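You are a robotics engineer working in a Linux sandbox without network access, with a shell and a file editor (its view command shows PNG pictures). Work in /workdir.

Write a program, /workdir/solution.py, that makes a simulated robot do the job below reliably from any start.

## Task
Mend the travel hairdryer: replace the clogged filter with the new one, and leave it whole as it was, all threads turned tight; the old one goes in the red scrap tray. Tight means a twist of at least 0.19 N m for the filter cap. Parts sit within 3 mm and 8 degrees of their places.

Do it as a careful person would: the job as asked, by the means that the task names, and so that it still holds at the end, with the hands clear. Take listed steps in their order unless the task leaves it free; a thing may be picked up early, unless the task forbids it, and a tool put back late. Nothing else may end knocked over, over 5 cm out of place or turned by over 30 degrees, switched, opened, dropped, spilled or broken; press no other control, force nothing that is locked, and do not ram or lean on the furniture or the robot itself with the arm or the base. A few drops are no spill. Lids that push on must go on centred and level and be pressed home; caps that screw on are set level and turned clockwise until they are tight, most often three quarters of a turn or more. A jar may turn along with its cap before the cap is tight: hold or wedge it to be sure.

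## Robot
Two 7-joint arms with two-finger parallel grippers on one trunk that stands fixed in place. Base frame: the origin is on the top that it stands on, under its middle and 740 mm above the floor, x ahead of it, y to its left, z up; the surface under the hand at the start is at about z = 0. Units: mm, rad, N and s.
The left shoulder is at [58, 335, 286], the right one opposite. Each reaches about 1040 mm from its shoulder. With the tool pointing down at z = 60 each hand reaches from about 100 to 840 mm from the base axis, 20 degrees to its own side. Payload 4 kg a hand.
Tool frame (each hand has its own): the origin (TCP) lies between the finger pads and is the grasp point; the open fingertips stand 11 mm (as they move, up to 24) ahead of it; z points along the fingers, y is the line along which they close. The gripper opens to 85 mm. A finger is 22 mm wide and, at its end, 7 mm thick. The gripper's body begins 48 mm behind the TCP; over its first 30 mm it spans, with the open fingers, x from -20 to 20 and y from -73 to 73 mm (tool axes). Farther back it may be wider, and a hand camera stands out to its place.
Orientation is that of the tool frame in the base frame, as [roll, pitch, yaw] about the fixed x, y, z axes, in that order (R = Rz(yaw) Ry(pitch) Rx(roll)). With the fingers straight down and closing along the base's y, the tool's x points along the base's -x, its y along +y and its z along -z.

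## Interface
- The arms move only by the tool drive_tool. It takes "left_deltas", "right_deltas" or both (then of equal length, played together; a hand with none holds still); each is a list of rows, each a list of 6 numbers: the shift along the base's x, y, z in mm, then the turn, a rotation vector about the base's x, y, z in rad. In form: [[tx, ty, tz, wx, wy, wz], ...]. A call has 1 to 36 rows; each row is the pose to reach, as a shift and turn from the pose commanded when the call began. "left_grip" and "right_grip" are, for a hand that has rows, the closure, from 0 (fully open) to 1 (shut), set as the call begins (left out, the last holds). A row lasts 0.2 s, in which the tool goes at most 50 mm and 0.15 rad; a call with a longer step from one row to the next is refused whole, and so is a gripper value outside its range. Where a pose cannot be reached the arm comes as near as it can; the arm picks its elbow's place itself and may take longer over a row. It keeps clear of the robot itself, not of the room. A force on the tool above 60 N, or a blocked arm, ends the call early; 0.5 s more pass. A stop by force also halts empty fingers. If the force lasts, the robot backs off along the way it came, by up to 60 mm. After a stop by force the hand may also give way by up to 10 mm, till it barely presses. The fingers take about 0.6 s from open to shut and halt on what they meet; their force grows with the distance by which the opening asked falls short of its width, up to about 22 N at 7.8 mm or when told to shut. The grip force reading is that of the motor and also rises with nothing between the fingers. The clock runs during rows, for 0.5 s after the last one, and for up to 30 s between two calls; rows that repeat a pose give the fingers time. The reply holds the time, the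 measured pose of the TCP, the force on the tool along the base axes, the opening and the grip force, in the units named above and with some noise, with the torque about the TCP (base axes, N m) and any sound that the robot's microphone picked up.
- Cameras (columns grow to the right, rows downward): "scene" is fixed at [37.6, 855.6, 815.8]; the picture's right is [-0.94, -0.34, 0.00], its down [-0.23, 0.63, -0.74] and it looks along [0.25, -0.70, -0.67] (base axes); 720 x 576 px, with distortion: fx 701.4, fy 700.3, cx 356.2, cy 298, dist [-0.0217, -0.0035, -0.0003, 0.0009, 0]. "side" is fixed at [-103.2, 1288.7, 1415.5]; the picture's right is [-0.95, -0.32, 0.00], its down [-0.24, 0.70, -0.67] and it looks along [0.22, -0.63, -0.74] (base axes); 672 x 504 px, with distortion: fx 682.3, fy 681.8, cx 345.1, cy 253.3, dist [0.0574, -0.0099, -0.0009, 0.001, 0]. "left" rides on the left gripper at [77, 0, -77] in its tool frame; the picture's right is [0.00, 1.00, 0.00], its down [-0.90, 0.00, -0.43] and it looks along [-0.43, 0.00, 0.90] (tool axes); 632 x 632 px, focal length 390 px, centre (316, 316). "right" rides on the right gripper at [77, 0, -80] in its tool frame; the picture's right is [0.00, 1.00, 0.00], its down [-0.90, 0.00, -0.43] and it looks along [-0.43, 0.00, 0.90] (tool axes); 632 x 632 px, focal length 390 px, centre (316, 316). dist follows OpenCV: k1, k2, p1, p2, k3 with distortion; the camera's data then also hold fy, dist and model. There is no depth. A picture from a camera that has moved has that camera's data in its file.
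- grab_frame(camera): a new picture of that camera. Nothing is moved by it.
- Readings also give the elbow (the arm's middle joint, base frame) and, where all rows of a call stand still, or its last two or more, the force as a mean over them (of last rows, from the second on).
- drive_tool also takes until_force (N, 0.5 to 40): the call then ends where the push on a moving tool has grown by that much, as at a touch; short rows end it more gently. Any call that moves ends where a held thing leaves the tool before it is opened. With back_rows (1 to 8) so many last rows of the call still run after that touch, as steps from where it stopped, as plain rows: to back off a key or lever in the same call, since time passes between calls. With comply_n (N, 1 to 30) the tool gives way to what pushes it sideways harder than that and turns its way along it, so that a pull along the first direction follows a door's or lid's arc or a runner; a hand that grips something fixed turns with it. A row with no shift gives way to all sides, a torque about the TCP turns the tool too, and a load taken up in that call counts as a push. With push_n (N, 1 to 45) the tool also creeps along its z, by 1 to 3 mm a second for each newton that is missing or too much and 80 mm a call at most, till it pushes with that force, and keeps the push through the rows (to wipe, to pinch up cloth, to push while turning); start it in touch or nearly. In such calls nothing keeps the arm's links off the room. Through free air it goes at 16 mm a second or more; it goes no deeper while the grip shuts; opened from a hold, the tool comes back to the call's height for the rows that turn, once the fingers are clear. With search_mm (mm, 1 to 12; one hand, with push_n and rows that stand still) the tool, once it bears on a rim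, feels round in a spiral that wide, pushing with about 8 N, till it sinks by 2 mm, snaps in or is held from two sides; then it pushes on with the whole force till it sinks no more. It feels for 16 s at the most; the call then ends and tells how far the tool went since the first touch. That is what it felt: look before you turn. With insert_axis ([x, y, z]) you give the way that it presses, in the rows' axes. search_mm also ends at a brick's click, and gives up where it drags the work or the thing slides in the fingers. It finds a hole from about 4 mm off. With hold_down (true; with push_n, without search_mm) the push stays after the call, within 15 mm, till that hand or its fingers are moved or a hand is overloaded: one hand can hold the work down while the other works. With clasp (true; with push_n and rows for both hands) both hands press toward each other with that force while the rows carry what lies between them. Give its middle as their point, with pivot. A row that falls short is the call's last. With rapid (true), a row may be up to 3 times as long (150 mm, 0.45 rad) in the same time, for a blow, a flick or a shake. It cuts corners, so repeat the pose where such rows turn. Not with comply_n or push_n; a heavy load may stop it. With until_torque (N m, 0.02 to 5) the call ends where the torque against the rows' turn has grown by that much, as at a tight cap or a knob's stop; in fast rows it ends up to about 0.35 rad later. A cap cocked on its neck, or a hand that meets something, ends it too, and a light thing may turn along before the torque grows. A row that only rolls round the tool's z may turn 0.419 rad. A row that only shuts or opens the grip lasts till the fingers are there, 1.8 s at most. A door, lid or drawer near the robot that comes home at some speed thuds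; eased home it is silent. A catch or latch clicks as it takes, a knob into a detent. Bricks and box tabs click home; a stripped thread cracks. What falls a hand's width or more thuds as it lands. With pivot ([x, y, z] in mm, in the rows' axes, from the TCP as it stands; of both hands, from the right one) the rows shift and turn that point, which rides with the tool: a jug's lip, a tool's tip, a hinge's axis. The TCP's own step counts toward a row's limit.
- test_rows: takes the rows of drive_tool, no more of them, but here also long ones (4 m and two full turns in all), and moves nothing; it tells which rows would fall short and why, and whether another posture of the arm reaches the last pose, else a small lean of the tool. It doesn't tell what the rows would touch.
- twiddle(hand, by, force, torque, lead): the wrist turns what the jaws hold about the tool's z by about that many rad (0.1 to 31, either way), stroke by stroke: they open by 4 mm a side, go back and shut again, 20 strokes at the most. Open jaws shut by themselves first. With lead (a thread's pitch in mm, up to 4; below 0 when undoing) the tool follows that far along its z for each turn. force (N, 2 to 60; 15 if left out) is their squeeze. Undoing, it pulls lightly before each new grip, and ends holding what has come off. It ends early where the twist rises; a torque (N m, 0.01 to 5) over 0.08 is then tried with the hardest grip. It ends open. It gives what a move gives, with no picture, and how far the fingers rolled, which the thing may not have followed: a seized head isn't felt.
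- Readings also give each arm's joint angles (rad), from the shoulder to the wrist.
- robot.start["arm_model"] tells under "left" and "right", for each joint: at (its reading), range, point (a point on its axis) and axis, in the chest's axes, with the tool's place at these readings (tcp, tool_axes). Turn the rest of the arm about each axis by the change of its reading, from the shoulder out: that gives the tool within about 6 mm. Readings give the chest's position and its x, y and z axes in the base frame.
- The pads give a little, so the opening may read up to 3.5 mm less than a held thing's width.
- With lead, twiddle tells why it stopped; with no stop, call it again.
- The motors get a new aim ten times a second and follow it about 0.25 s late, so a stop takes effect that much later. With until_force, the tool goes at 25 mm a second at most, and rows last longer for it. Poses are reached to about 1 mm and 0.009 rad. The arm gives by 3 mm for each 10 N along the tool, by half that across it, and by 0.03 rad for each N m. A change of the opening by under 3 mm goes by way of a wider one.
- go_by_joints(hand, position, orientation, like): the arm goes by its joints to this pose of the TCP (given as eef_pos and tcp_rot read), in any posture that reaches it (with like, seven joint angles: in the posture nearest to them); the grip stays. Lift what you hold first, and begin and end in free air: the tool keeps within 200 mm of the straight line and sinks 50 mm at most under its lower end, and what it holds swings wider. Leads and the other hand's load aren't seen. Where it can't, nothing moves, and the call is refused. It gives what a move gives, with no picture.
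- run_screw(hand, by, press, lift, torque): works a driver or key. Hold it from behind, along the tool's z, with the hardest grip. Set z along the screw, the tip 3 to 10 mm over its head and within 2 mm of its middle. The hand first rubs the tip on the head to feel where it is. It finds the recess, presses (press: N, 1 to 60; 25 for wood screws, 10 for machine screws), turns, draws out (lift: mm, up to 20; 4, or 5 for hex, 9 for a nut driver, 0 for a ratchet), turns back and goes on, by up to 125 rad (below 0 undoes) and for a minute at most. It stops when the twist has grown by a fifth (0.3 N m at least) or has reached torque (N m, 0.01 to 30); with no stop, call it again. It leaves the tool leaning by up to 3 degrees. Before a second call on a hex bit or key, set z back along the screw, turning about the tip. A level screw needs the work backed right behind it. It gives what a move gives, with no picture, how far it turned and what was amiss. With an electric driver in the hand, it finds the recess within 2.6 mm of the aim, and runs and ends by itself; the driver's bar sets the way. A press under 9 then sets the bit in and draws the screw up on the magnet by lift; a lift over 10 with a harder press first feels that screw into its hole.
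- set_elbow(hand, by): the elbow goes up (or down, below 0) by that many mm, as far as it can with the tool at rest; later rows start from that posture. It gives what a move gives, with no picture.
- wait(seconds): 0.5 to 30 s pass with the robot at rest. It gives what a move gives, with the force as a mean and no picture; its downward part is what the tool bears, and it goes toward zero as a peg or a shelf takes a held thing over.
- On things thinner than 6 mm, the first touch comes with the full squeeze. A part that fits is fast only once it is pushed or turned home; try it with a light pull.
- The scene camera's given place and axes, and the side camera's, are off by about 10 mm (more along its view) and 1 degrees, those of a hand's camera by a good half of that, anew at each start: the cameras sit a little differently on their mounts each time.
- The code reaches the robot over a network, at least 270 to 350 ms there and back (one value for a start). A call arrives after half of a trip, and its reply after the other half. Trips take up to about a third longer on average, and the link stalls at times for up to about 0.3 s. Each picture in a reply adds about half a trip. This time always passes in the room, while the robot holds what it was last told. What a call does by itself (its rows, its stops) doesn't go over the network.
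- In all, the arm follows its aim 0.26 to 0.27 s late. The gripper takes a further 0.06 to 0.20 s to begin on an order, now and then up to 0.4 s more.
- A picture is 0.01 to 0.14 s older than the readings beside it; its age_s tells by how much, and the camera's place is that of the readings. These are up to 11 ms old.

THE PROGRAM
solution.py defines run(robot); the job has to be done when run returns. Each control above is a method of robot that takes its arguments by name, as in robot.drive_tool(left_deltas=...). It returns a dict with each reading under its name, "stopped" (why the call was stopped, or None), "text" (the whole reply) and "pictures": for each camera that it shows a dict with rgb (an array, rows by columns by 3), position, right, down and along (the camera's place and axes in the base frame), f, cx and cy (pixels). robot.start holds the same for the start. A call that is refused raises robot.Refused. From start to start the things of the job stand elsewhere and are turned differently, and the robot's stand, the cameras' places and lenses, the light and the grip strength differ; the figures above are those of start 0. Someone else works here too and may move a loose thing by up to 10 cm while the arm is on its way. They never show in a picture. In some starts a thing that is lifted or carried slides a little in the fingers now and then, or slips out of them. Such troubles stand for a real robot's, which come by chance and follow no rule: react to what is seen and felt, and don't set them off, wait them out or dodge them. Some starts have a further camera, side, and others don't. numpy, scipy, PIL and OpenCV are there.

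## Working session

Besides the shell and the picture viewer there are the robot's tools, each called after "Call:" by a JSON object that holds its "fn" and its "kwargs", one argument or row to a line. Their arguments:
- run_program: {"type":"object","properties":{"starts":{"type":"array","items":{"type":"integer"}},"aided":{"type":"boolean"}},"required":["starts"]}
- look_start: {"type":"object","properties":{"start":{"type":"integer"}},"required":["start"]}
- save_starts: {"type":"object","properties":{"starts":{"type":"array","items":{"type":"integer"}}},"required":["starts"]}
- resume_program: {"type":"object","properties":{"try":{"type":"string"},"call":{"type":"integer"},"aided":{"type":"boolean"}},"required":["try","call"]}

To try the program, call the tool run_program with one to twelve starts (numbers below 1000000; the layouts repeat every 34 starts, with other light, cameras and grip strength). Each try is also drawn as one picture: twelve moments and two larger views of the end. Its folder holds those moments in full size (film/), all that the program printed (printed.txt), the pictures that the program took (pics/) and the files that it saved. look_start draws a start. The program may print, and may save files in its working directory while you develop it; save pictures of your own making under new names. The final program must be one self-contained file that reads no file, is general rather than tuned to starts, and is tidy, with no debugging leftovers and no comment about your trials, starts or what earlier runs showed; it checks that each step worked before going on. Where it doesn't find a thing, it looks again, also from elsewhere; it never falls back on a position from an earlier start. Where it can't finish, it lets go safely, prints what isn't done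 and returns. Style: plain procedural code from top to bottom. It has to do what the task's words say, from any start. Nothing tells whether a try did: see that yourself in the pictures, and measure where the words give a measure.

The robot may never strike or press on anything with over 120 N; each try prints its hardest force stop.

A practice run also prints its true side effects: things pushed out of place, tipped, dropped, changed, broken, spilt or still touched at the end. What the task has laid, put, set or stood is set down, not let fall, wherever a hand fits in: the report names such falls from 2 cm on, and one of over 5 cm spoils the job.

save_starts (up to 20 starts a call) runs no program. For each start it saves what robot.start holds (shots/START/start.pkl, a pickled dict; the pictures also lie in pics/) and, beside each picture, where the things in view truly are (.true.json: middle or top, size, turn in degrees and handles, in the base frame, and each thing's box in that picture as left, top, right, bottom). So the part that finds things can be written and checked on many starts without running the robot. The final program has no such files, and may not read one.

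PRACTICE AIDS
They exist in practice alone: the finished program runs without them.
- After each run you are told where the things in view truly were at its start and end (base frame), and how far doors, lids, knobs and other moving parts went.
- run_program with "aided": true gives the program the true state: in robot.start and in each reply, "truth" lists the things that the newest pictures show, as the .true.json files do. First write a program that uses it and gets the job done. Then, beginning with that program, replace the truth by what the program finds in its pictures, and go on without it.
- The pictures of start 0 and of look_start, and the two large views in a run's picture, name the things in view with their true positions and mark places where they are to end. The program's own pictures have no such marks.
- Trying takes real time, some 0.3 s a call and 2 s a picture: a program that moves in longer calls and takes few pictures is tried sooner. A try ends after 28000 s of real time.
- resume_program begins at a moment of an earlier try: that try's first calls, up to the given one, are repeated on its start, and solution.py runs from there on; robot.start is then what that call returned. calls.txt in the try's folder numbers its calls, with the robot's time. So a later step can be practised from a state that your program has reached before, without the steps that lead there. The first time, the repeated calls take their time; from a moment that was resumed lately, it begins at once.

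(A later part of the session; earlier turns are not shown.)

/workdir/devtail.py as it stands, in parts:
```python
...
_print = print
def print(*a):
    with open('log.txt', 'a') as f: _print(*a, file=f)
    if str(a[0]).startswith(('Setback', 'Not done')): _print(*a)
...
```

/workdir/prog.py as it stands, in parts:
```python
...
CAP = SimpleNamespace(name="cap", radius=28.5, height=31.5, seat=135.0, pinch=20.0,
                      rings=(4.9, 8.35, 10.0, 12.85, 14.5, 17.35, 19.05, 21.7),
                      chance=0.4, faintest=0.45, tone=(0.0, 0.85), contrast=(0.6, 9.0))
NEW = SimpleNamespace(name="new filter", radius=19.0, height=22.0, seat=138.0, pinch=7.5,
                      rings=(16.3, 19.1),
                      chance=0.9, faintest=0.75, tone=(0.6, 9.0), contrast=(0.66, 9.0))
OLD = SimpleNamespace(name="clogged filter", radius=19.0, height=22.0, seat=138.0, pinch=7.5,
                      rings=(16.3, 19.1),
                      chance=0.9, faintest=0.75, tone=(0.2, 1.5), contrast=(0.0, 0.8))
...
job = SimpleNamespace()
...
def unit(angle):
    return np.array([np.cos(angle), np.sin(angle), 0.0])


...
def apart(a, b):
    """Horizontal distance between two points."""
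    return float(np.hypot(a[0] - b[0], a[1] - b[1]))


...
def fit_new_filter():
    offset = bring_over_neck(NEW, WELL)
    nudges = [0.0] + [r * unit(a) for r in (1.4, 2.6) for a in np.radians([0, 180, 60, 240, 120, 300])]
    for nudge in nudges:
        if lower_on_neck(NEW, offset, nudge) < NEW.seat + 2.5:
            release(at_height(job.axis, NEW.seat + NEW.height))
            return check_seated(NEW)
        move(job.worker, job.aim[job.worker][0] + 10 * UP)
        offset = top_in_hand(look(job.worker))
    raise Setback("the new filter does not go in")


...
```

```bash
cd /workdir && for d in 017_start28 017_start29 013_start15; do echo $d; grep "calib \|well\|touch<lower_on_neck<fit\|clogged filter: level\[[0-9. ]*160\|new filter: level\[[0-9. ]*1[6-9][0-9]\.\|look<check" runs/$d/log.txt | cut -c1-175; done
```

```text
017_start28
    calib [[201.2, 305.0, 166.5], [348.0, 192.6, 22.0]] {'left': array([-1.3, -0.3,  1.5, -0.1, -0. ,  0.1]), 'right': array([-0.,  0.,  0.,  0.,  0., -0.])}
    calib [[201.2, 305.0, 166.5], [348.0, 192.6, 22.0], [203.0, 303.8, 166.5]] {'left': array([-1.3, -0.3,  1.5, -0.1, -0. ,  0.1]), 'right': array([-1.1, -0.8, -8. , -0.9,  0
    calib [[202.9, 303.8, 166.6], [350.4, 189.8, 21.9]] {'left': array([-0.4, -3.2, -3.2, -0.2, -0. ,  0.4]), 'right': array([-1.2, -0.8, -8. , -0.9,  0.1,  0.1])}
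    clogged filter: level[204.4 303.4 160. ] top[204.5 303.5 160.3] score 1.94 tilt 0.4 tone 0.78 contrast 0.56
    clogged filter: level[204.8 303.4 160.3] top[204.8 303.4 160.3] score 1.88 tilt 0.4 tone 0.76 contrast 0.56
    new filter: level[351.3 191.   21.9] top[350.9 191.2  23.6] score 1.76 tilt 1.1 tone 1.92 contrast 1.04
    new filter: level[358.6 187.4  21.9] top[362.4 185.3  15.3] score 0.15 tilt 0.1 tone 0.66 contrast 0.89
    new filter: level[190.3 290.4 247.5] top[193.  292.9 251.8] score 1.56 tilt 0.4 tone 1.01 contrast 0.98
    empty well: level[203.4 303.2 137.2] top[203.3 303.1 137. ] score 1.75 tilt 0.8 tone 0.77 contrast 1.28
    new filter: level[201.7 301.8 185.4] top[203.6 303.7 188.6] score 1.66 tilt 0.2 tone 0.97 contrast 0.95
#115 276s drive touch<lower_on_neck<fit_new_filter r p[205.2, 304.3, 173.5] r[-0.0, 0.75] w37.7 q[1.2, 1.0, -0.4, 0.8, 0.3, 1.4, -0.7] stopped in row 7 (right hand): the force
    new filter: level[202.8 301.6 171.4] top[205.  303.8 175. ] score 1.68 tilt 0.2 tone 0.99 contrast 0.94
#124 286s drive touch<lower_on_neck<fit_new_filter r p[205.9, 303.3, 174.0] r[-0.0, 0.75] w37.7 q[1.2, 1.0, -0.4, 0.8, 0.3, 1.4, -0.7] stopped in row 6 (right hand): the force
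    new filter: level[202.1 301.3 170.9] top[204.3 303.5 174.6] score 1.67 tilt 0.0 tone 1.01 contrast 0.95
#133 297s drive touch<lower_on_neck<fit_new_filter r p[201.9, 302.9, 173.8] r[-0.0, 0.75] w37.7 q[1.2, 1.0, -0.4, 0.8, 0.3, 1.4, -0.7] stopped in row 6 (right hand): the force
    new filter: level[199.6 299.6 171.7] top[201.8 301.7 175.3] score 1.64 tilt 0.0 tone 1.01 contrast 0.95
#138 304s drive touch<lower_on_neck<fit_new_filter r p[204.0, 305.5, 174.1] r[-0.0, 0.75] w37.7 q[1.2, 1.0, -0.4, 0.8, 0.3, 1.4, -0.7] stopped in row 9 (right hand): the force
    new filter: level[201.2 302.1 170.7] top[203.6 304.4 174.6] score 1.67 tilt 0.1 tone 0.97 contrast 0.94
#147 315s drive touch<lower_on_neck<fit_new_filter r p[203.3, 302.9, 168.1] r[0.0, 0.75] w37.7 q[1.2, 1.0, -0.4, 0.8, 0.3, 1.4, -0.7] stopped in row 9 (right hand): the force 
#151 look right look<check_seated<fit_new_filter
    new filter: level[204.8 305.2 164. ] top[203.3 303.8 160.2] score 1.79 tilt 0.1 tone 2.02 contrast 0.99
    new filter: level[203.4 304.  160. ] top[203.8 304.4 161.6] score 1.32 tilt 0.2 tone 1.13 contrast 0.77
#181 look right look<check_seated<screw_cap_on
017_start29
    calib [[201.9, 304.5, 166.5], [370.4, 199.5, 22.0]] {'left': array([-0.2,  4. , -0.5,  0.4, -0.1, -0. ]), 'right': array([-0., -0.,  0.,  0., -0., -0.])}
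    calib [[201.9, 304.5, 166.5], [370.4, 199.5, 22.0], [203.1, 303.6, 166.5]] {'left': array([-0.2,  4. , -0.5,  0.4, -0.1, -0. ]), 'right': array([-3.7, -0.5,  8. , -0.2,  0
    calib [[203.0, 303.6, 166.6], [372.0, 197.4, 21.9]] {'left': array([ 0.8,  2.3, -3.6,  0.3, -0.1,  0.2]), 'right': array([-3.7, -0.5,  8. , -0.2,  0.1,  0.2])}
    clogged filter: level[203.7 303.2 160. ] top[204.  303.5 160.7] score 2.12 tilt 0.0 tone 0.72 contrast 0.54
    clogged filter: level[204.2 303.6 160.7] top[204.1 303.4 160.4] score 1.93 tilt 0.1 tone 0.72 contrast 0.53
    new filter: level[374.  197.2  21.9] top[374.1 197.3  22.6] score 1.80 tilt 0.5 tone 1.86 contrast 1.00
    new filter: level[373.2 196.2  21.9] top[373.3 196.2  22. ] score 2.08 tilt 0.0 tone 1.89 contrast 1.01
    new filter: level[188.7 288.  247.6] top[192.2 291.7 252.9] score 1.64 tilt 0.0 tone 1.06 contrast 0.95
    empty well: level[204.2 302.9 137.2] top[204.1 302.9 137.1] score 1.88 tilt 0.9 tone 0.73 contrast 1.18
    new filter: level[203.8 298.2 180.1] top[207.5 302.  185.7] score 1.71 tilt 0.2 tone 1.00 contrast 0.88
#89 213s drive touch<lower_on_neck<fit_new_filter r p[205.2, 305.4, 171.7] r[-0.0, 0.75] w37.2 q[1.3, 0.9, -0.1, 0.8, 0.1, 1.4, -0.6] stopped in row 5 (right hand): the force 
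    new filter: level[200.  301.8 169.3] top[203.9 305.9 175.3] score 1.71 tilt 0.3 tone 0.89 contrast 0.73
#98 223s drive touch<lower_on_neck<fit_new_filter r p[207.9, 302.9, 172.7] r[-0.0, 0.75] w37.2 q[1.3, 0.9, -0.1, 0.8, 0.1, 1.4, -0.6] stopped in row 6 (right hand): the force 
    new filter: level[203.7 299.3 170.4] top[207.1 302.8 175.6] score 1.72 tilt 0.1 tone 1.00 contrast 0.88
#107 233s drive touch<lower_on_neck<fit_new_filter r p[202.7, 302.7, 172.7] r[-0.0, 0.75] w37.2 q[1.3, 0.9, -0.1, 0.8, 0.1, 1.4, -0.6] stopped in row 6 (right hand): the force
    new filter: level[199.  298.3 170.6] top[202.3 301.7 175.6] score 1.68 tilt 0.2 tone 1.00 contrast 0.86
#116 244s drive touch<lower_on_neck<fit_new_filter r p[205.1, 305.1, 167.1] r[-0.0, 0.75] w37.2 q[1.3, 0.9, -0.1, 0.8, 0.1, 1.4, -0.6] stopped in row 9 (right hand): the force
#120 look right look<check_seated<fit_new_filter
    new filter: level[206.1 306.  164. ] top[204.8 304.6 160.5] score 1.89 tilt 0.2 tone 1.91 contrast 0.96
    new filter: level[205.  304.3 160. ] top[205.2 304.6 161.1] score 1.42 tilt 1.4 tone 0.92 contrast 0.70
#149 look right look<check_seated<screw_cap_on
013_start15
    calib [[153.4, 549.3, 166.5], [273.8, 430.4, 22.0]] {'left': array([-3.6,  0.2, -1.1,  0.1, -0.2,  0.4]), 'right': array([ 0.,  0., -0., -0.,  0., -0.])}
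    calib [[152.5, 551.9, 166.5], [274.6, 432.7, 22.0], [152.8, 552.0, 166.5]] {'left': array([-6.5, -2. , -4.8, -0.1,  0. , -0. ]), 'right': array([ 0.,  0.,  0.,  0., -0., -
    calib [[152.8, 552.0, 166.5], [274.8, 432.5, 22.0]] {'left': array([-6.5, -1.9, -4.9, -0. ,  0. ,  0.1]), 'right': array([-0.,  0.,  0.,  0., -0., -0.])}
    clogged filter: level[153.8 550.1 160. ] top[153.9 550.5 160.7] score 1.84 tilt 0.0 tone 0.57 contrast 0.51
    clogged filter: level[154.2 550.7 160.7] top[154.2 550.6 160.6] score 1.79 tilt 0.4 tone 0.54 contrast 0.51
    empty well: level[153.  550.4 137.2] top[153.1 550.5 137.3] score 1.80 tilt 0.7 tone 0.32 contrast 0.92
    new filter: level[152.4 546.1 184.2] top[153.7 549.8 188.6] score 1.57 tilt 0.5 tone 0.81 contrast 1.49
#112 267s drive touch<lower_on_neck<fit_new_filter l p[154.8, 551.8, 172.5] r[0.0, 1.17] w37.7 q[-2.3, 0.3, -1.3, 2.3, 0.3, 0.8, -0.4] stopped in row 4 (left hand): the force 
    new filter: level[153.4 546.8 169.7] top[154.5 550.1 173.6] score 1.53 tilt 0.7 tone 0.73 contrast 1.37
#121 278s drive touch<lower_on_neck<fit_new_filter l p[154.7, 552.6, 172.5] r[0.0, 1.17] w37.7 q[-2.3, 0.3, -1.3, 2.3, 0.3, 0.8, -0.4] stopped in row 5 (left hand): the force 
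    new filter: level[153.9 547.5 170.5] top[155.  550.8 174.5] score 1.52 tilt 0.7 tone 0.75 contrast 1.42
#130 288s drive touch<lower_on_neck<fit_new_filter l p[152.3, 553.1, 167.5] r[0.0, 1.17] w37.7 q[-2.3, 0.3, -1.3, 2.3, 0.4, 0.8, -0.4] stopped in row 9 (left hand): the force 
#134 look left look<check_seated<fit_new_filter
    new filter: level[153.2 553.9 164. ] top[152.6 552.3 161. ] score 1.75 tilt 0.0 tone 1.49 contrast 0.98
    new filter: level[152.5 551.7 160. ] top[152.6 552.1 161.1] score 1.31 tilt 1.6 tone 1.27 contrast 0.90
#160 look left look<check_seated<screw_cap_on
```

```bash
cd /workdir && python3 - <<'EOF'
s=open('prog.py').read()
def rep(a,b,n=1):
    global s
    assert s.count(a)==n,(a,s.count(a))
    s=s.replace(a,b)
rep('''    nudges = [0.0] + [r * unit(a) for r in (1.4, 2.6) for a in np.radians([0, 180, 60, 240, 120, 300])]
    for nudge in nudges:
''','''    ring = [unit(angle) for angle in np.radians([0, 180, 60, 240, 120, 300])]
    for nudge in [0.0, 0.0] + [r * way for r in (1.3, 2.5) for way in ring]:
''')
open('prog.py','w').write(s)
EOF
cat > droptail.py <<'EOF'


# ---- practice harness: let one part go in mid-carry
_drive = drive
_drop = SimpleNamespace(done=False, rng=None)
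def drive(hand, poses, opening=None, **options):
    if _drop.rng is None:
        seed = int(abs(job.robot.start['left_eef_pos'][0] * 10 + job.robot.start['right_eef_pos'][1] * 1000))
        _drop.rng = np.random.default_rng(seed)
        _drop.part = [NEW, OLD, CAP][_drop.rng.integers(3)]
    if (job.held and job.held.part is _drop.part and not _drop.done and not options
            and apart(poses[-1][0], job.aim[hand][0]) > 60):
        _drop.done = True
        k = int(_drop.rng.integers(0, len(poses) - 1))
        if k: _drive(hand, poses[:k])
        _print('DROP', _drop.part.name, np.round(job.aim[hand][0])); print('DROP', _drop.part.name)
        return _drive(hand, poses[k:k + 3], 2 * _drop.part.radius + 8)
    return _drive(hand, poses, opening, **options)
EOF
cat prog.py devtail.py droptail.py > solution.py && python3 -c "import solution"
```

```text
(no output)
```

Call:
{"fn": "run_program", "kwargs": {
  "starts": [2,6,10,12,14,16,18,19,24,25,30,33]
}}

```text
start 2: the program ran to its end; ended at 441 s after 179 calls; force stops 0; side effects: none; picture: runs/018_start2/film.png
truly, at the start (base frame, mm): new filter middle [347.0, 215.0, 11.0], turned -56.0 degrees; filter cap middle [253.0, 303.0, 151.0], turned 0.0 degrees; clogged filter middle [253.0, 303.0, 149.0], turned 0.0 degrees; scrap tray top [218.0, 134.0, 4.0], turned -82.0 degrees; long pin row middle [315.0, -17.0, 14.0], turned -94.0 degrees; long pin row middle [315.0, -62.0, 14.0], turned -90.0 degrees; travel dryer middle [318.0, 303.0, 77.0], turned 0.0 degrees; short pin row middle [315.0, -107.0, 14.0], turned -86.0 degrees; long pin row middle [232.0, -37.0, 14.0], turned -94.0 degrees; red scrap tray middle [218.0, 134.0, 13.0], turned -82.0 degrees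; dryer leaflet middle [633.0, 189.0, 133.0], turned -90.0 degrees; long pin row middle [315.0, -152.0, 14.0], turned -94.0 degrees; short pin row middle [315.0, -197.0, 14.0], turned -90.0 degrees; brush body middle [232.0, -197.0, 7.0], turned -90.0 degrees
truly, at the end (base frame, mm): new filter middle [254.0, 303.0, 149.0], turned 88.0 degrees; filter cap middle [254.0, 303.0, 151.0], turned 29.0 degrees; clogged filter middle [218.0, 132.0, 15.0], turned -67.0 degrees; scrap tray top [218.0, 134.0, 4.0], turned -82.0 degrees; travel dryer middle [319.0, 303.0, 77.0], turned 0.0 degrees; red scrap tray middle [218.0, 134.0, 13.0], turned -82.0 degrees; long pin row middle [315.0, -17.0, 14.0], turned -94.0 degrees; dryer leaflet middle [633.0, 189.0, 133.0], turned -90.0 degrees; long pin row middle [232.0, -37.0, 14.0], turned -94.0 degrees
DROP cap [342. 188. 220.]
Setback: the cap has left the fingers
Setback: the cap is not where it was
Setback: the clogged filter is not where it was

start 6: the program ran to its end; ended at 342 s after 145 calls; force stops 0; side effects: travel dryer tipped; travel dryer was pushed out of place; picture: runs/018_start6/film.png
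truly, at the start (base frame, mm): new filter middle [330.0, 428.0, 11.0], turned -6.0 degrees; filter cap middle [153.0, 553.0, 151.0], turned 0.0 degrees; clogged filter middle [153.0, 553.0, 149.0], turned 0.0 degrees; scrap tray top [200.0, 403.0, 4.0], turned -96.0 degrees; travel dryer middle [218.0, 553.0, 77.0], turned 0.0 degrees; hairbrush leaflet middle [531.0, -17.0, 133.0], turned -90.0 degrees; long pin row middle [215.0, 8.0, 14.0], turned -86.0 degrees; short pin row middle [215.0, 53.0, 14.0], turned -90.0 degrees; long pin row middle [215.0, 98.0, 14.0], turned -94.0 degrees; brush grip middle [213.0, -85.0, 9.0], turned -85.0 degrees; short pin row middle [215.0, 143.0, 14.0], turned -86.0 degrees; long pin row middle [215.0, 188.0, 14.0], turned -90.0 degrees; brush body middle [132.0, 53.0, 7.0], turned -90.0 degrees; long pin row middle [215.0, 233.0, 14.0], turned -94.0 degrees; red scrap tray middle [200.0, 403.0, 13.0], turned -96.0 degrees; peg block middle [207.0, -192.0, 10.0], turned -90.0 degrees
truly, at the end (base frame, mm): new filter middle [339.0, 437.0, 11.0], turned -18.0 degrees; filter cap middle [271.0, 405.0, 16.0], turned 52.0 degrees; clogged filter middle [394.0, 323.0, 11.0], turned 110.0 degrees; scrap tray top [199.0, 403.0, 4.0], turned -96.0 degrees; dryer leaflet middle [514.0, 436.0, 133.0], turned -91.0 degrees; travel dryer middle [309.0, 253.0, 27.0], turned -88.0 degrees; long pin row middle [215.0, 233.0, 14.0], turned -94.0 degrees; red scrap tray middle [199.0, 403.0, 13.0], turned -96.0 degrees; long pin row middle [215.0, 188.0, 14.0], turned -90.0 degrees; short pin row middle [215.0, 143.0, 14.0], turned -86.0 degrees; long pin row middle [132.0, 213.0, 14.0], turned -94.0 degrees; long pin row middle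 [215.0, 98.0, 14.0], turned -94.0 degrees; hairbrush leaflet middle [531.0, -17.0, 133.0], turned -90.0 degrees; peg block middle [207.0, -192.0, 10.0], turned -90.0 degrees; short pin row middle [215.0, 53.0, 14.0], turned -90.0 degrees
DROP cap [285. 449. 220.]
Setback: the cap has left the fingers
Setback: the cap is not where it was
Setback: the fingers missed the cap
Setback: the cap has left the fingers
Setback: the fingers did not get down around the cap
Setback: the fingers did not get down around the cap
Setback: the fingers did not get down around the cap
Setback: the fingers did not get down around the cap
Not done: take the cap off
Not done: put the clogged filter in the tray
Not done: fit the new filter
Not done: screw the cap on tight

start 10: the program ran to its end; ended at 343 s after 186 calls; force stops 0; side effects: none; picture: runs/018_start10/film.png
truly, at the start (base frame, mm): new filter middle [316.0, 215.0, 11.0], turned -120.0 degrees; filter cap middle [203.0, 303.0, 151.0], turned 0.0 degrees; clogged filter middle [203.0, 303.0, 149.0], turned 0.0 degrees; scrap tray top [178.0, 188.0, 4.0], turned -69.0 degrees; dryer leaflet middle [573.0, 178.0, 133.0], turned -91.0 degrees; long pin row middle [265.0, -17.0, 14.0], turned -94.0 degrees; long pin row middle [265.0, -62.0, 14.0], turned -90.0 degrees; travel dryer middle [268.0, 303.0, 77.0], turned 0.0 degrees; short pin row middle [265.0, -107.0, 14.0], turned -86.0 degrees; long pin row middle [182.0, -37.0, 14.0], turned -94.0 degrees; long pin row middle [265.0, -152.0, 14.0], turned -94.0 degrees; red scrap tray middle [178.0, 188.0, 13.0], turned -69.0 degrees; short pin row middle [265.0, -197.0, 14.0], turned -90.0 degrees; brush body middle [182.0, -197.0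, 7.0], turned -90.0 degrees
truly, at the end (base frame, mm): new filter middle [207.0, 91.0, 11.0], turned -126.0 degrees; filter cap middle [315.0, 112.0, 16.0], turned -150.0 degrees; clogged filter middle [178.0, 189.0, 15.0], turned -25.0 degrees; scrap tray top [178.0, 188.0, 4.0], turned -69.0 degrees; travel dryer middle [268.0, 303.0, 77.0], turned 1.0 degrees; red scrap tray middle [178.0, 188.0, 13.0], turned -69.0 degrees; dryer leaflet middle [573.0, 178.0, 133.0], turned -91.0 degrees; long pin row middle [265.0, -17.0, 14.0], turned -94.0 degrees; long pin row middle [182.0, -37.0, 14.0], turned -94.0 degrees
DROP new filter [274. 248. 234.]
Setback: the new filter has left the fingers
Setback: the new filter has moved
Setback: the fingers missed the new filter
Setback: the fingers missed the new filter
Setback: the fingers missed the new filter
Setback: the fingers missed the new filter
Setback: the fingers missed the new filter
Setback: the fingers missed the new filter
Setback: the fingers missed the new filter
Setback: the fingers missed the new filter
Not done: fit the new filter
Not done: screw the cap on tight

start 12: the program ran to its end; ended at 363 s after 127 calls; force stops 0; side effects: none; picture: runs/018_start12/film.png
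truly, at the start (base frame, mm): new filter middle [272.0, 171.0, 11.0], turned -93.0 degrees; filter cap middle [203.0, 303.0, 151.0], turned 0.0 degrees; clogged filter middle [203.0, 303.0, 149.0], turned 0.0 degrees; scrap tray top [141.0, 190.0, 4.0], turned -109.0 degrees; long pin row middle [265.0, -17.0, 14.0], turned -94.0 degrees; long pin row middle [265.0, -62.0, 14.0], turned -90.0 degrees; short pin row middle [265.0, -107.0, 14.0], turned -86.0 degrees; dryer leaflet middle [568.0, 190.0, 133.0], turned -90.0 degrees; long pin row middle [265.0, -152.0, 14.0], turned -94.0 degrees; long pin row middle [182.0, -37.0, 14.0], turned -94.0 degrees; travel dryer middle [268.0, 303.0, 77.0], turned 0.0 degrees; short pin row middle [265.0, -197.0, 14.0], turned -90.0 degrees; brush body middle [182.0, -197.0, 7.0], turned -90.0 degrees; long pin row middle [265.0, -242.0, 14.0], turned -86.0 degrees; hairbrush leaflet middle [581.0, -267.0, 133.0], turned -90.0 degrees; red scrap tray middle [141.0, 190.0, 13.0], turned -109.0 degrees
truly, at the end (base frame, mm): new filter middle [272.0, 171.0, 11.0], turned -93.0 degrees; filter cap middle [203.0, 302.0, 155.0], turned -97.0 degrees; clogged filter middle [202.0, 302.0, 149.0], turned 5.0 degrees; scrap tray top [141.0, 190.0, 4.0], turned -109.0 degrees; travel dryer middle [268.0, 304.0, 77.0], turned 2.0 degrees; red scrap tray middle [141.0, 190.0, 13.0], turned -109.0 degrees; long pin row middle [265.0, -17.0, 14.0], turned -94.0 degrees; dryer leaflet middle [568.0, 190.0, 133.0], turned -90.0 degrees; long pin row middle [182.0, -37.0, 14.0], turned -94.0 degrees
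DROP cap [204. 302. 220.]
Setback: the cap has left the fingers
Setback: the cap has not come off
Setback: the cap has not come off
Setback: the cap has not come off
Setback: the cap has not come off
Setback: the cap has not come off
Setback: the cap has not come off
Setback: the cap has not come off
Not done: take the cap off
Not done: put the clogged filter in the tray
Not done: fit the new filter
Not done: screw the cap on tight

start 14: the program ran to its end; ended at 450 s after 137 calls; force stops 0; side effects: none; picture: runs/018_start14/film.png
truly, at the start (base frame, mm): new filter middle [367.0, 209.0, 11.0], turned -100.0 degrees; filter cap middle [203.0, 303.0, 151.0], turned 0.0 degrees; clogged filter middle [203.0, 303.0, 149.0], turned 0.0 degrees; scrap tray top [166.0, 163.0, 4.0], turned -105.0 degrees; dryer leaflet middle [563.0, 188.0, 133.0], turned -92.0 degrees; long pin row middle [265.0, -17.0, 14.0], turned -94.0 degrees; long pin row middle [265.0, -62.0, 14.0], turned -90.0 degrees; travel dryer middle [268.0, 303.0, 77.0], turned 0.0 degrees; short pin row middle [265.0, -107.0, 14.0], turned -86.0 degrees; long pin row middle [182.0, -37.0, 14.0], turned -94.0 degrees; long pin row middle [265.0, -152.0, 14.0], turned -94.0 degrees; red scrap tray middle [166.0, 163.0, 13.0], turned -105.0 degrees; short pin row middle [265.0, -197.0, 14.0], turned -90.0 degrees; brush body middle [182.0, -197.0, 7.0], turned -90.0 degrees; long pin row middle [265.0, -242.0, 14.0], turned -86.0 degrees; hairbrush leaflet middle [581.0, -267.0, 133.0], turned -90.0 degrees
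truly, at the end (base frame, mm): new filter middle [367.0, 209.0, 11.0], turned -100.0 degrees; filter cap middle [252.0, 116.0, 29.0], turned -70.0 degrees; clogged filter middle [205.0, 303.0, 149.0], turned 96.0 degrees; scrap tray top [166.0, 163.0, 4.0], turned -105.0 degrees; travel dryer middle [269.0, 303.0, 77.0], turned 0.0 degrees; red scrap tray middle [166.0, 163.0, 13.0], turned -105.0 degrees; dryer leaflet middle [563.0, 188.0, 133.0], turned -92.0 degrees; long pin row middle [265.0, -17.0, 14.0], turned -94.0 degrees; long pin row middle [182.0, -37.0, 14.0], turned -94.0 degrees
DROP cap [284. 184. 220.]
Setback: the cap has left the fingers
Setback: the fingers missed the cap
Setback: the fingers missed the cap
Setback: the fingers missed the cap
Setback: the fingers missed the cap
Setback: the fingers missed the cap
Setback: the fingers missed the cap
Setback: the fingers missed the cap
Not done: take the cap off
Not done: put the clogged filter in the tray
Not done: fit the new filter
Not done: screw the cap on tight

start 16: the program ran to its end; ended at 191 s after 73 calls; force stops 0; side effects: filter worn was dropped, not set down; picture: runs/018_start16/film.png
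truly, at the start (base frame, mm): new filter middle [285.0, 189.0, 11.0], turned 176.0 degrees; filter cap middle [203.0, 303.0, 151.0], turned 0.0 degrees; clogged filter middle [203.0, 303.0, 149.0], turned 0.0 degrees; scrap tray top [129.0, 184.0, 4.0], turned -55.0 degrees; dryer leaflet middle [562.0, 180.0, 133.0], turned -91.0 degrees; long pin row middle [265.0, -17.0, 14.0], turned -94.0 degrees; long pin row middle [265.0, -62.0, 14.0], turned -90.0 degrees; travel dryer middle [268.0, 303.0, 77.0], turned 0.0 degrees; short pin row middle [265.0, -107.0, 14.0], turned -86.0 degrees; long pin row middle [182.0, -37.0, 14.0], turned -94.0 degrees; long pin row middle [265.0, -152.0, 14.0], turned -94.0 degrees; short pin row middle [265.0, -197.0, 14.0], turned -90.0 degrees; red scrap tray middle [129.0, 184.0, 13.0], turned -55.0 degrees; brush body middle [182.0, -197.0, 7.0], turned -90.0 degrees; long pin row middle [265.0, -242.0, 14.0], turned -86.0 degrees; hairbrush leaflet middle [581.0, -267.0, 133.0], turned -90.0 degrees
truly, at the end (base frame, mm): new filter middle [285.0, 189.0, 11.0], turned 176.0 degrees; filter cap middle [243.0, 94.0, 16.0], turned -158.0 degrees; clogged filter middle [197.0, 232.0, 11.0], turned 2.0 degrees; scrap tray top [129.0, 184.0, 4.0], turned -55.0 degrees; travel dryer middle [268.0, 303.0, 77.0], turned 1.0 degrees; red scrap tray middle [129.0, 184.0, 13.0], turned -55.0 degrees; long pin row middle [182.0, -37.0, 14.0], turned -94.0 degrees; long pin row middle [265.0, -17.0, 14.0], turned -94.0 degrees; long pin row middle [265.0, -62.0, 14.0], turned -90.0 degrees; short pin row middle [265.0, -107.0, 14.0], turned -86.0 degrees
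DROP clogged filter [202. 302. 220.]
Setback: the clogged filter has left the fingers
Setback: no hand gets at the clogged filter
Setback: no hand gets at the clogged filter
Setback: no hand gets at the clogged filter
Setback: no hand gets at the clogged filter
Setback: no hand gets at the clogged filter
Setback: no hand gets at the clogged filter
Setback: no hand gets at the clogged filter
Not done: put the clogged filter in the tray
Not done: fit the new filter
Not done: screw the cap on tight

start 18: the program ran to its end; ended at 436 s after 197 calls; force stops 0; side effects: none; picture: runs/018_start18/film.png
truly, at the start (base frame, mm): new filter middle [349.0, 202.0, 11.0], turned -151.0 degrees; filter cap middle [203.0, 303.0, 151.0], turned 0.0 degrees; clogged filter middle [203.0, 303.0, 149.0], turned 0.0 degrees; scrap tray top [217.0, 187.0, 4.0], turned 180.0 degrees; dryer leaflet middle [582.0, 171.0, 133.0], turned -90.0 degrees; travel dryer middle [268.0, 303.0, 77.0], turned 0.0 degrees; long pin row middle [265.0, -17.0, 14.0], turned -94.0 degrees; long pin row middle [265.0, -62.0, 14.0], turned -90.0 degrees; short pin row middle [265.0, -107.0, 14.0], turned -86.0 degrees; red scrap tray middle [217.0, 187.0, 13.0], turned 180.0 degrees
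truly, at the end (base frame, mm): new filter middle [204.0, 302.0, 149.0], turned 161.0 degrees; filter cap middle [204.0, 302.0, 151.0], turned -134.0 degrees; clogged filter middle [216.0, 189.0, 15.0], turned -103.0 degrees; scrap tray top [217.0, 187.0, 4.0], turned 180.0 degrees; travel dryer middle [269.0, 304.0, 77.0], turned 1.0 degrees; red scrap tray middle [217.0, 187.0, 13.0], turned 180.0 degrees; long pin row middle [265.0, -17.0, 14.0], turned -94.0 degrees; long pin row middle [182.0, -37.0, 14.0], turned -94.0 degrees
Setback: the new filter is not where it was
DROP new filter [430. 172. 220.]
Setback: the new filter has left the fingers
Setback: the fingers did not get down around the new filter
Setback: the fingers did not get down around the new filter
Setback: the new filter has shifted in the fingers

start 19: the program ran to its end; ended at 358 s after 154 calls; force stops 0; side effects: travel dryer tipped; travel dryer was pushed out of place; picture: runs/018_start19/film.png
truly, at the start (base frame, mm): new filter middle [348.0, 477.0, 11.0], turned 77.0 degrees; filter cap middle [153.0, 553.0, 151.0], turned 0.0 degrees; clogged filter middle [153.0, 553.0, 149.0], turned 0.0 degrees; scrap tray top [205.0, 365.0, 4.0], turned -73.0 degrees; travel dryer middle [218.0, 553.0, 77.0], turned 0.0 degrees; hairbrush leaflet middle [531.0, -17.0, 133.0], turned -90.0 degrees; short pin row middle [215.0, 53.0, 14.0], turned -90.0 degrees; long pin row middle [215.0, 98.0, 14.0], turned -94.0 degrees; long pin row middle [215.0, 8.0, 14.0], turned -86.0 degrees; short pin row middle [215.0, 143.0, 14.0], turned -86.0 degrees; long pin row middle [215.0, 188.0, 14.0], turned -90.0 degrees
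truly, at the end (base frame, mm): new filter middle [348.0, 478.0, 11.0], turned 77.0 degrees; filter cap middle [60.0, 578.0, 16.0], turned -46.0 degrees; clogged filter middle [403.0, 529.0, 19.0], turned 73.0 degrees; scrap tray top [185.0, 358.0, 4.0], turned -82.0 degrees; red scrap tray middle [185.0, 358.0, 13.0], turned -82.0 degrees; travel dryer middle [314.0, 316.0, 27.0], turned -79.0 degrees; dryer leaflet middle [511.0, 440.0, 133.0], turned -92.0 degrees; peg block middle [207.0, -192.0, 10.0], turned -90.0 degrees
DROP cap [104. 570. 220.]
Setback: the cap has left the fingers
Setback: the cap has not come off
Setback: the cap has left the fingers
Setback: the cap is not where it was
Setback: the cap is not where it was
Setback: the cap is not where it was
Setback: the cap has moved
Setback: the cap has not come off
Not done: take the cap off
Not done: put the clogged filter in the tray
Not done: fit the new filter
Not done: screw the cap on tight

start 24: the program ran to its end; ended at 379 s after 120 calls; force stops 0; side effects: none; picture: runs/018_start24/film.png
truly, at the start (base frame, mm): new filter middle [381.0, 192.0, 11.0], turned -102.0 degrees; filter cap middle [203.0, 303.0, 151.0], turned 0.0 degrees; clogged filter middle [203.0, 303.0, 149.0], turned 0.0 degrees; scrap tray top [193.0, 179.0, 4.0], turned -59.0 degrees; dryer leaflet middle [558.0, 184.0, 133.0], turned -94.0 degrees; long pin row middle [265.0, -17.0, 14.0], turned -94.0 degrees; travel dryer middle [268.0, 303.0, 77.0], turned 0.0 degrees; long pin row middle [265.0, -62.0, 14.0], turned -90.0 degrees; short pin row middle [265.0, -107.0, 14.0], turned -86.0 degrees; long pin row middle [182.0, -37.0, 14.0], turned -94.0 degrees; red scrap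 tray middle [193.0, 179.0, 13.0], turned -59.0 degrees; long pin row middle [265.0, -152.0, 14.0], turned -94.0 degrees; short pin row middle [265.0, -197.0, 14.0], turned -90.0 degrees
truly, at the end (base frame, mm): new filter middle [381.0, 192.0, 11.0], turned -102.0 degrees; filter cap middle [173.0, 189.0, 20.0], turned 78.0 degrees; clogged filter middle [203.0, 303.0, 149.0], turned 24.0 degrees; scrap tray top [193.0, 176.0, 4.0], turned -60.0 degrees; travel dryer middle [269.0, 303.0, 77.0], turned 0.0 degrees; red scrap tray middle [193.0, 176.0, 13.0], turned -60.0 degrees; dryer leaflet middle [558.0, 184.0, 133.0], turned -94.0 degrees; long pin row middle [265.0, -17.0, 14.0], turned -94.0 degrees; long pin row middle [182.0, -37.0, 14.0], turned -94.0 degrees
DROP cap [260. 252. 220.]
Setback: the cap has left the fingers
Setback: the cap has moved
Setback: the fingers missed the cap
Setback: the fingers missed the cap
Setback: the fingers missed the cap
Setback: the fingers missed the cap
Setback: the fingers missed the cap
Setback: the fingers missed the cap
Not done: take the cap off
Not done: put the clogged filter in the tray
Not done: fit the new filter
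Not done: screw the cap on tight

start 25: the program ran to its end; ended at 235 s after 101 calls; force stops 1, the hardest at 60 N; side effects: travel dryer was pushed out of place; travel dryer is still touched; picture: runs/018_start25/film.png
truly, at the start (base frame, mm): new filter middle [366.0, 216.0, 11.0], turned -4.0 degrees; filter cap middle [203.0, 303.0, 151.0], turned 0.0 degrees; clogged filter middle [203.0, 303.0, 149.0], turned 0.0 degrees; scrap tray top [121.0, 186.0, 4.0], turned -90.0 degrees; long pin row middle [265.0, -17.0, 14.0], turned -94.0 degrees; long pin row middle [265.0, -62.0, 14.0], turned -90.0 degrees; dryer leaflet middle [535.0, 178.0, 133.0], turned -88.0 degrees; short pin row middle [265.0, -107.0, 14.0], turned -86.0 degrees; long pin row middle [265.0, -152.0, 14.0], turned -94.0 degrees; long pin row middle [182.0, -37.0, 14.0], turned -94.0 degrees; short pin row middle [265.0, -197.0, 14.0], turned -90.0 degrees; travel dryer middle [268.0, 303.0, 77.0], turned 0.0 degrees; brush body middle [182.0, -197.0, 7.0], turned -90.0 degrees; long pin row middle [265.0, -242.0, 14.0], turned -86.0 degrees; hairbrush leaflet middle [581.0, -267.0, 133.0], turned -90.0 degrees; red scrap tray middle [121.0, 186.0, 13.0], turned -90.0 degrees
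truly, at the end (base frame, mm): new filter middle [358.0, 223.0, 11.0], turned -2.0 degrees; filter cap middle [376.0, 164.0, 20.0], turned -74.0 degrees; clogged filter middle [293.0, 201.0, 135.0], turned -26.0 degrees; scrap tray top [121.0, 186.0, 4.0], turned -90.0 degrees; travel dryer middle [330.0, 168.0, 52.0], turned -13.0 degrees; red scrap tray middle [121.0, 186.0, 13.0], turned -90.0 degrees; long pin row middle [265.0, -17.0, 14.0], turned -94.0 degrees; long pin row middle [182.0, -37.0, 14.0], turned -94.0 degrees; long pin row middle [265.0, -62.0, 14.0], turned -90.0 degrees; dryer leaflet middle [535.0, 178.0, 133.0], turned -88.0 degrees; short pin row middle [265.0, -107.0, 14.0], turned -86.0 degrees; long pin row middle [265.0, -152.0, 14.0], turned -94.0 degrees; brush body middle [182.0, -197.0, 7.0], turned -90.0 degrees; short pin row middle [265.0, -197.0, 14.0], turned -90.0 degrees; long pin row middle [265.0, -242.0, 14.0], turned -86.0 degrees
DROP cap [204. 302. 220.]
Setback: the cap has left the fingers
Setback: the cap has moved
Setback: the right hand did not get to [259. 172.  62.]
Setback: the right hand did not get to [259. 172.  62.]
Setback: the right hand did not get to [259. 172.  62.]
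Setback: the right hand did not get to [259. 172.  62.]
Setback: the right hand did not get to [259. 172.  62.]
Setback: the right hand did not get to [259. 172.  62.]
Setback: the right hand did not get to [259. 172.  62.]
Setback: the right hand did not get to [259. 172.  62.]
Setback: the right hand did not get to [259. 172.  62.]
Not done: take the cap off
Not done: put the clogged filter in the tray
Not done: fit the new filter
Not done: screw the cap on tight

start 30: the program ran to its end; ended at 298 s after 121 calls; force stops 0; side effects: travel dryer tipped; filter worn on the floor; travel dryer was pushed out of place; picture: runs/018_start30/film.png
truly, at the start (base frame, mm): new filter middle [96.0, 631.0, 11.0], turned -45.0 degrees; filter cap middle [153.0, 553.0, 151.0], turned 0.0 degrees; clogged filter middle [153.0, 553.0, 149.0], turned 0.0 degrees; scrap tray top [237.0, 428.0, 4.0], turned -104.0 degrees; hairbrush leaflet middle [531.0, -17.0, 133.0], turned -90.0 degrees; travel dryer middle [218.0, 553.0, 77.0], turned 0.0 degrees; short pin row middle [215.0, 53.0, 14.0], turned -90.0 degrees; long pin row middle [215.0, 8.0, 14.0], turned -86.0 degrees; long pin row middle [215.0, 98.0, 14.0], turned -94.0 degrees; short pin row middle [215.0, 143.0, 14.0], turned -86.0 degrees; long pin row middle [215.0, 188.0, 14.0], turned -90.0 degrees; brush grip middle [213.0, -85.0, 9.0], turned -85.0 degrees; long pin row middle [215.0, 233.0, 14.0], turned -94.0 degrees; brush body middle [132.0, 53.0, 7.0], turned -90.0 degrees; long pin row middle [132.0, 213.0, 14.0], turned -94.0 degrees; peg block middle [207.0, -192.0, 10.0], turned -90.0 degrees
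truly, at the end (base frame, mm): new filter middle [100.0, 632.0, 11.0], turned -49.0 degrees; filter cap middle [79.0, 586.0, 16.0], turned -165.0 degrees; clogged filter middle [-37.0, 663.0, -729.0], turned -119.0 degrees; scrap tray top [237.0, 428.0, 4.0], turned -104.0 degrees; travel dryer middle [82.0, 581.0, 50.0], turned 10.0 degrees; red scrap tray middle [237.0, 428.0, 13.0], turned -104.0 degrees; dryer leaflet middle [449.0, 424.0, 133.0], turned -91.0 degrees; peg block middle [207.0, -192.0, 10.0], turned -90.0 degrees
DROP cap [ 75. 580. 220.]
Setback: the cap has left the fingers
Setback: the cap has not come off
Setback: the cap has left the fingers
Setback: the cap is not where it was
Setback: the cap is not where it was
Setback: the cap is not where it was
Setback: the cap is not where it was
Setback: the cap is not where it was
Not done: take the cap off
Not done: put the clogged filter in the tray
Not done: fit the new filter
Not done: screw the cap on tight

start 33: the program ran to its end; ended at 284 s after 129 calls; force stops 0; side effects: filter worn was dropped, not set down; picture: runs/018_start33/film.png
truly, at the start (base frame, mm): new filter middle [295.0, 201.0, 11.0], turned -176.0 degrees; filter cap middle [203.0, 303.0, 151.0], turned 0.0 degrees; clogged filter middle [203.0, 303.0, 149.0], turned 0.0 degrees; scrap tray top [158.0, 112.0, 4.0], turned 22.0 degrees; long pin row middle [265.0, -17.0, 14.0], turned -94.0 degrees; dryer leaflet middle [541.0, 187.0, 133.0], turned -94.0 degrees; long pin row middle [265.0, -62.0, 14.0], turned -90.0 degrees; short pin row middle [265.0, -107.0, 14.0], turned -86.0 degrees; long pin row middle [182.0, -37.0, 14.0], turned -94.0 degrees; long pin row middle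 [265.0, -152.0, 14.0], turned -94.0 degrees; travel dryer middle [268.0, 303.0, 77.0], turned 0.0 degrees; red scrap tray middle [158.0, 112.0, 13.0], turned 22.0 degrees; short pin row middle [265.0, -197.0, 14.0], turned -90.0 degrees; brush body middle [182.0, -197.0, 7.0], turned -90.0 degrees; long pin row middle [265.0, -242.0, 14.0], turned -86.0 degrees; hairbrush leaflet middle [581.0, -267.0, 133.0], turned -90.0 degrees
truly, at the end (base frame, mm): new filter middle [295.0, 201.0, 11.0], turned -176.0 degrees; filter cap middle [322.0, 104.0, 16.0], turned -150.0 degrees; clogged filter middle [127.0, 107.0, 23.0], turned 109.0 degrees; scrap tray top [158.0, 112.0, 4.0], turned 22.0 degrees; travel dryer middle [269.0, 302.0, 77.0], turned -1.0 degrees; red scrap tray middle [158.0, 112.0, 13.0], turned 22.0 degrees; dryer leaflet middle [541.0, 187.0, 133.0], turned -94.0 degrees; long pin row middle [265.0, -17.0, 14.0], turned -94.0 degrees; long pin row middle [182.0, -37.0, 14.0], turned -94.0 degrees
DROP clogged filter [182. 142. 220.]
Setback: the clogged filter has left the fingers
Setback: the clogged filter is not where it was
Setback: the clogged filter is not where it was
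Setback: the clogged filter has moved
Setback: the clogged filter is not where it was
Setback: the clogged filter has moved
Setback: the right hand did not get to [167. 301.  69.]
Setback: the clogged filter has moved
Not done: put the clogged filter in the tray
Not done: fit the new filter
Not done: screw the cap on tight
```

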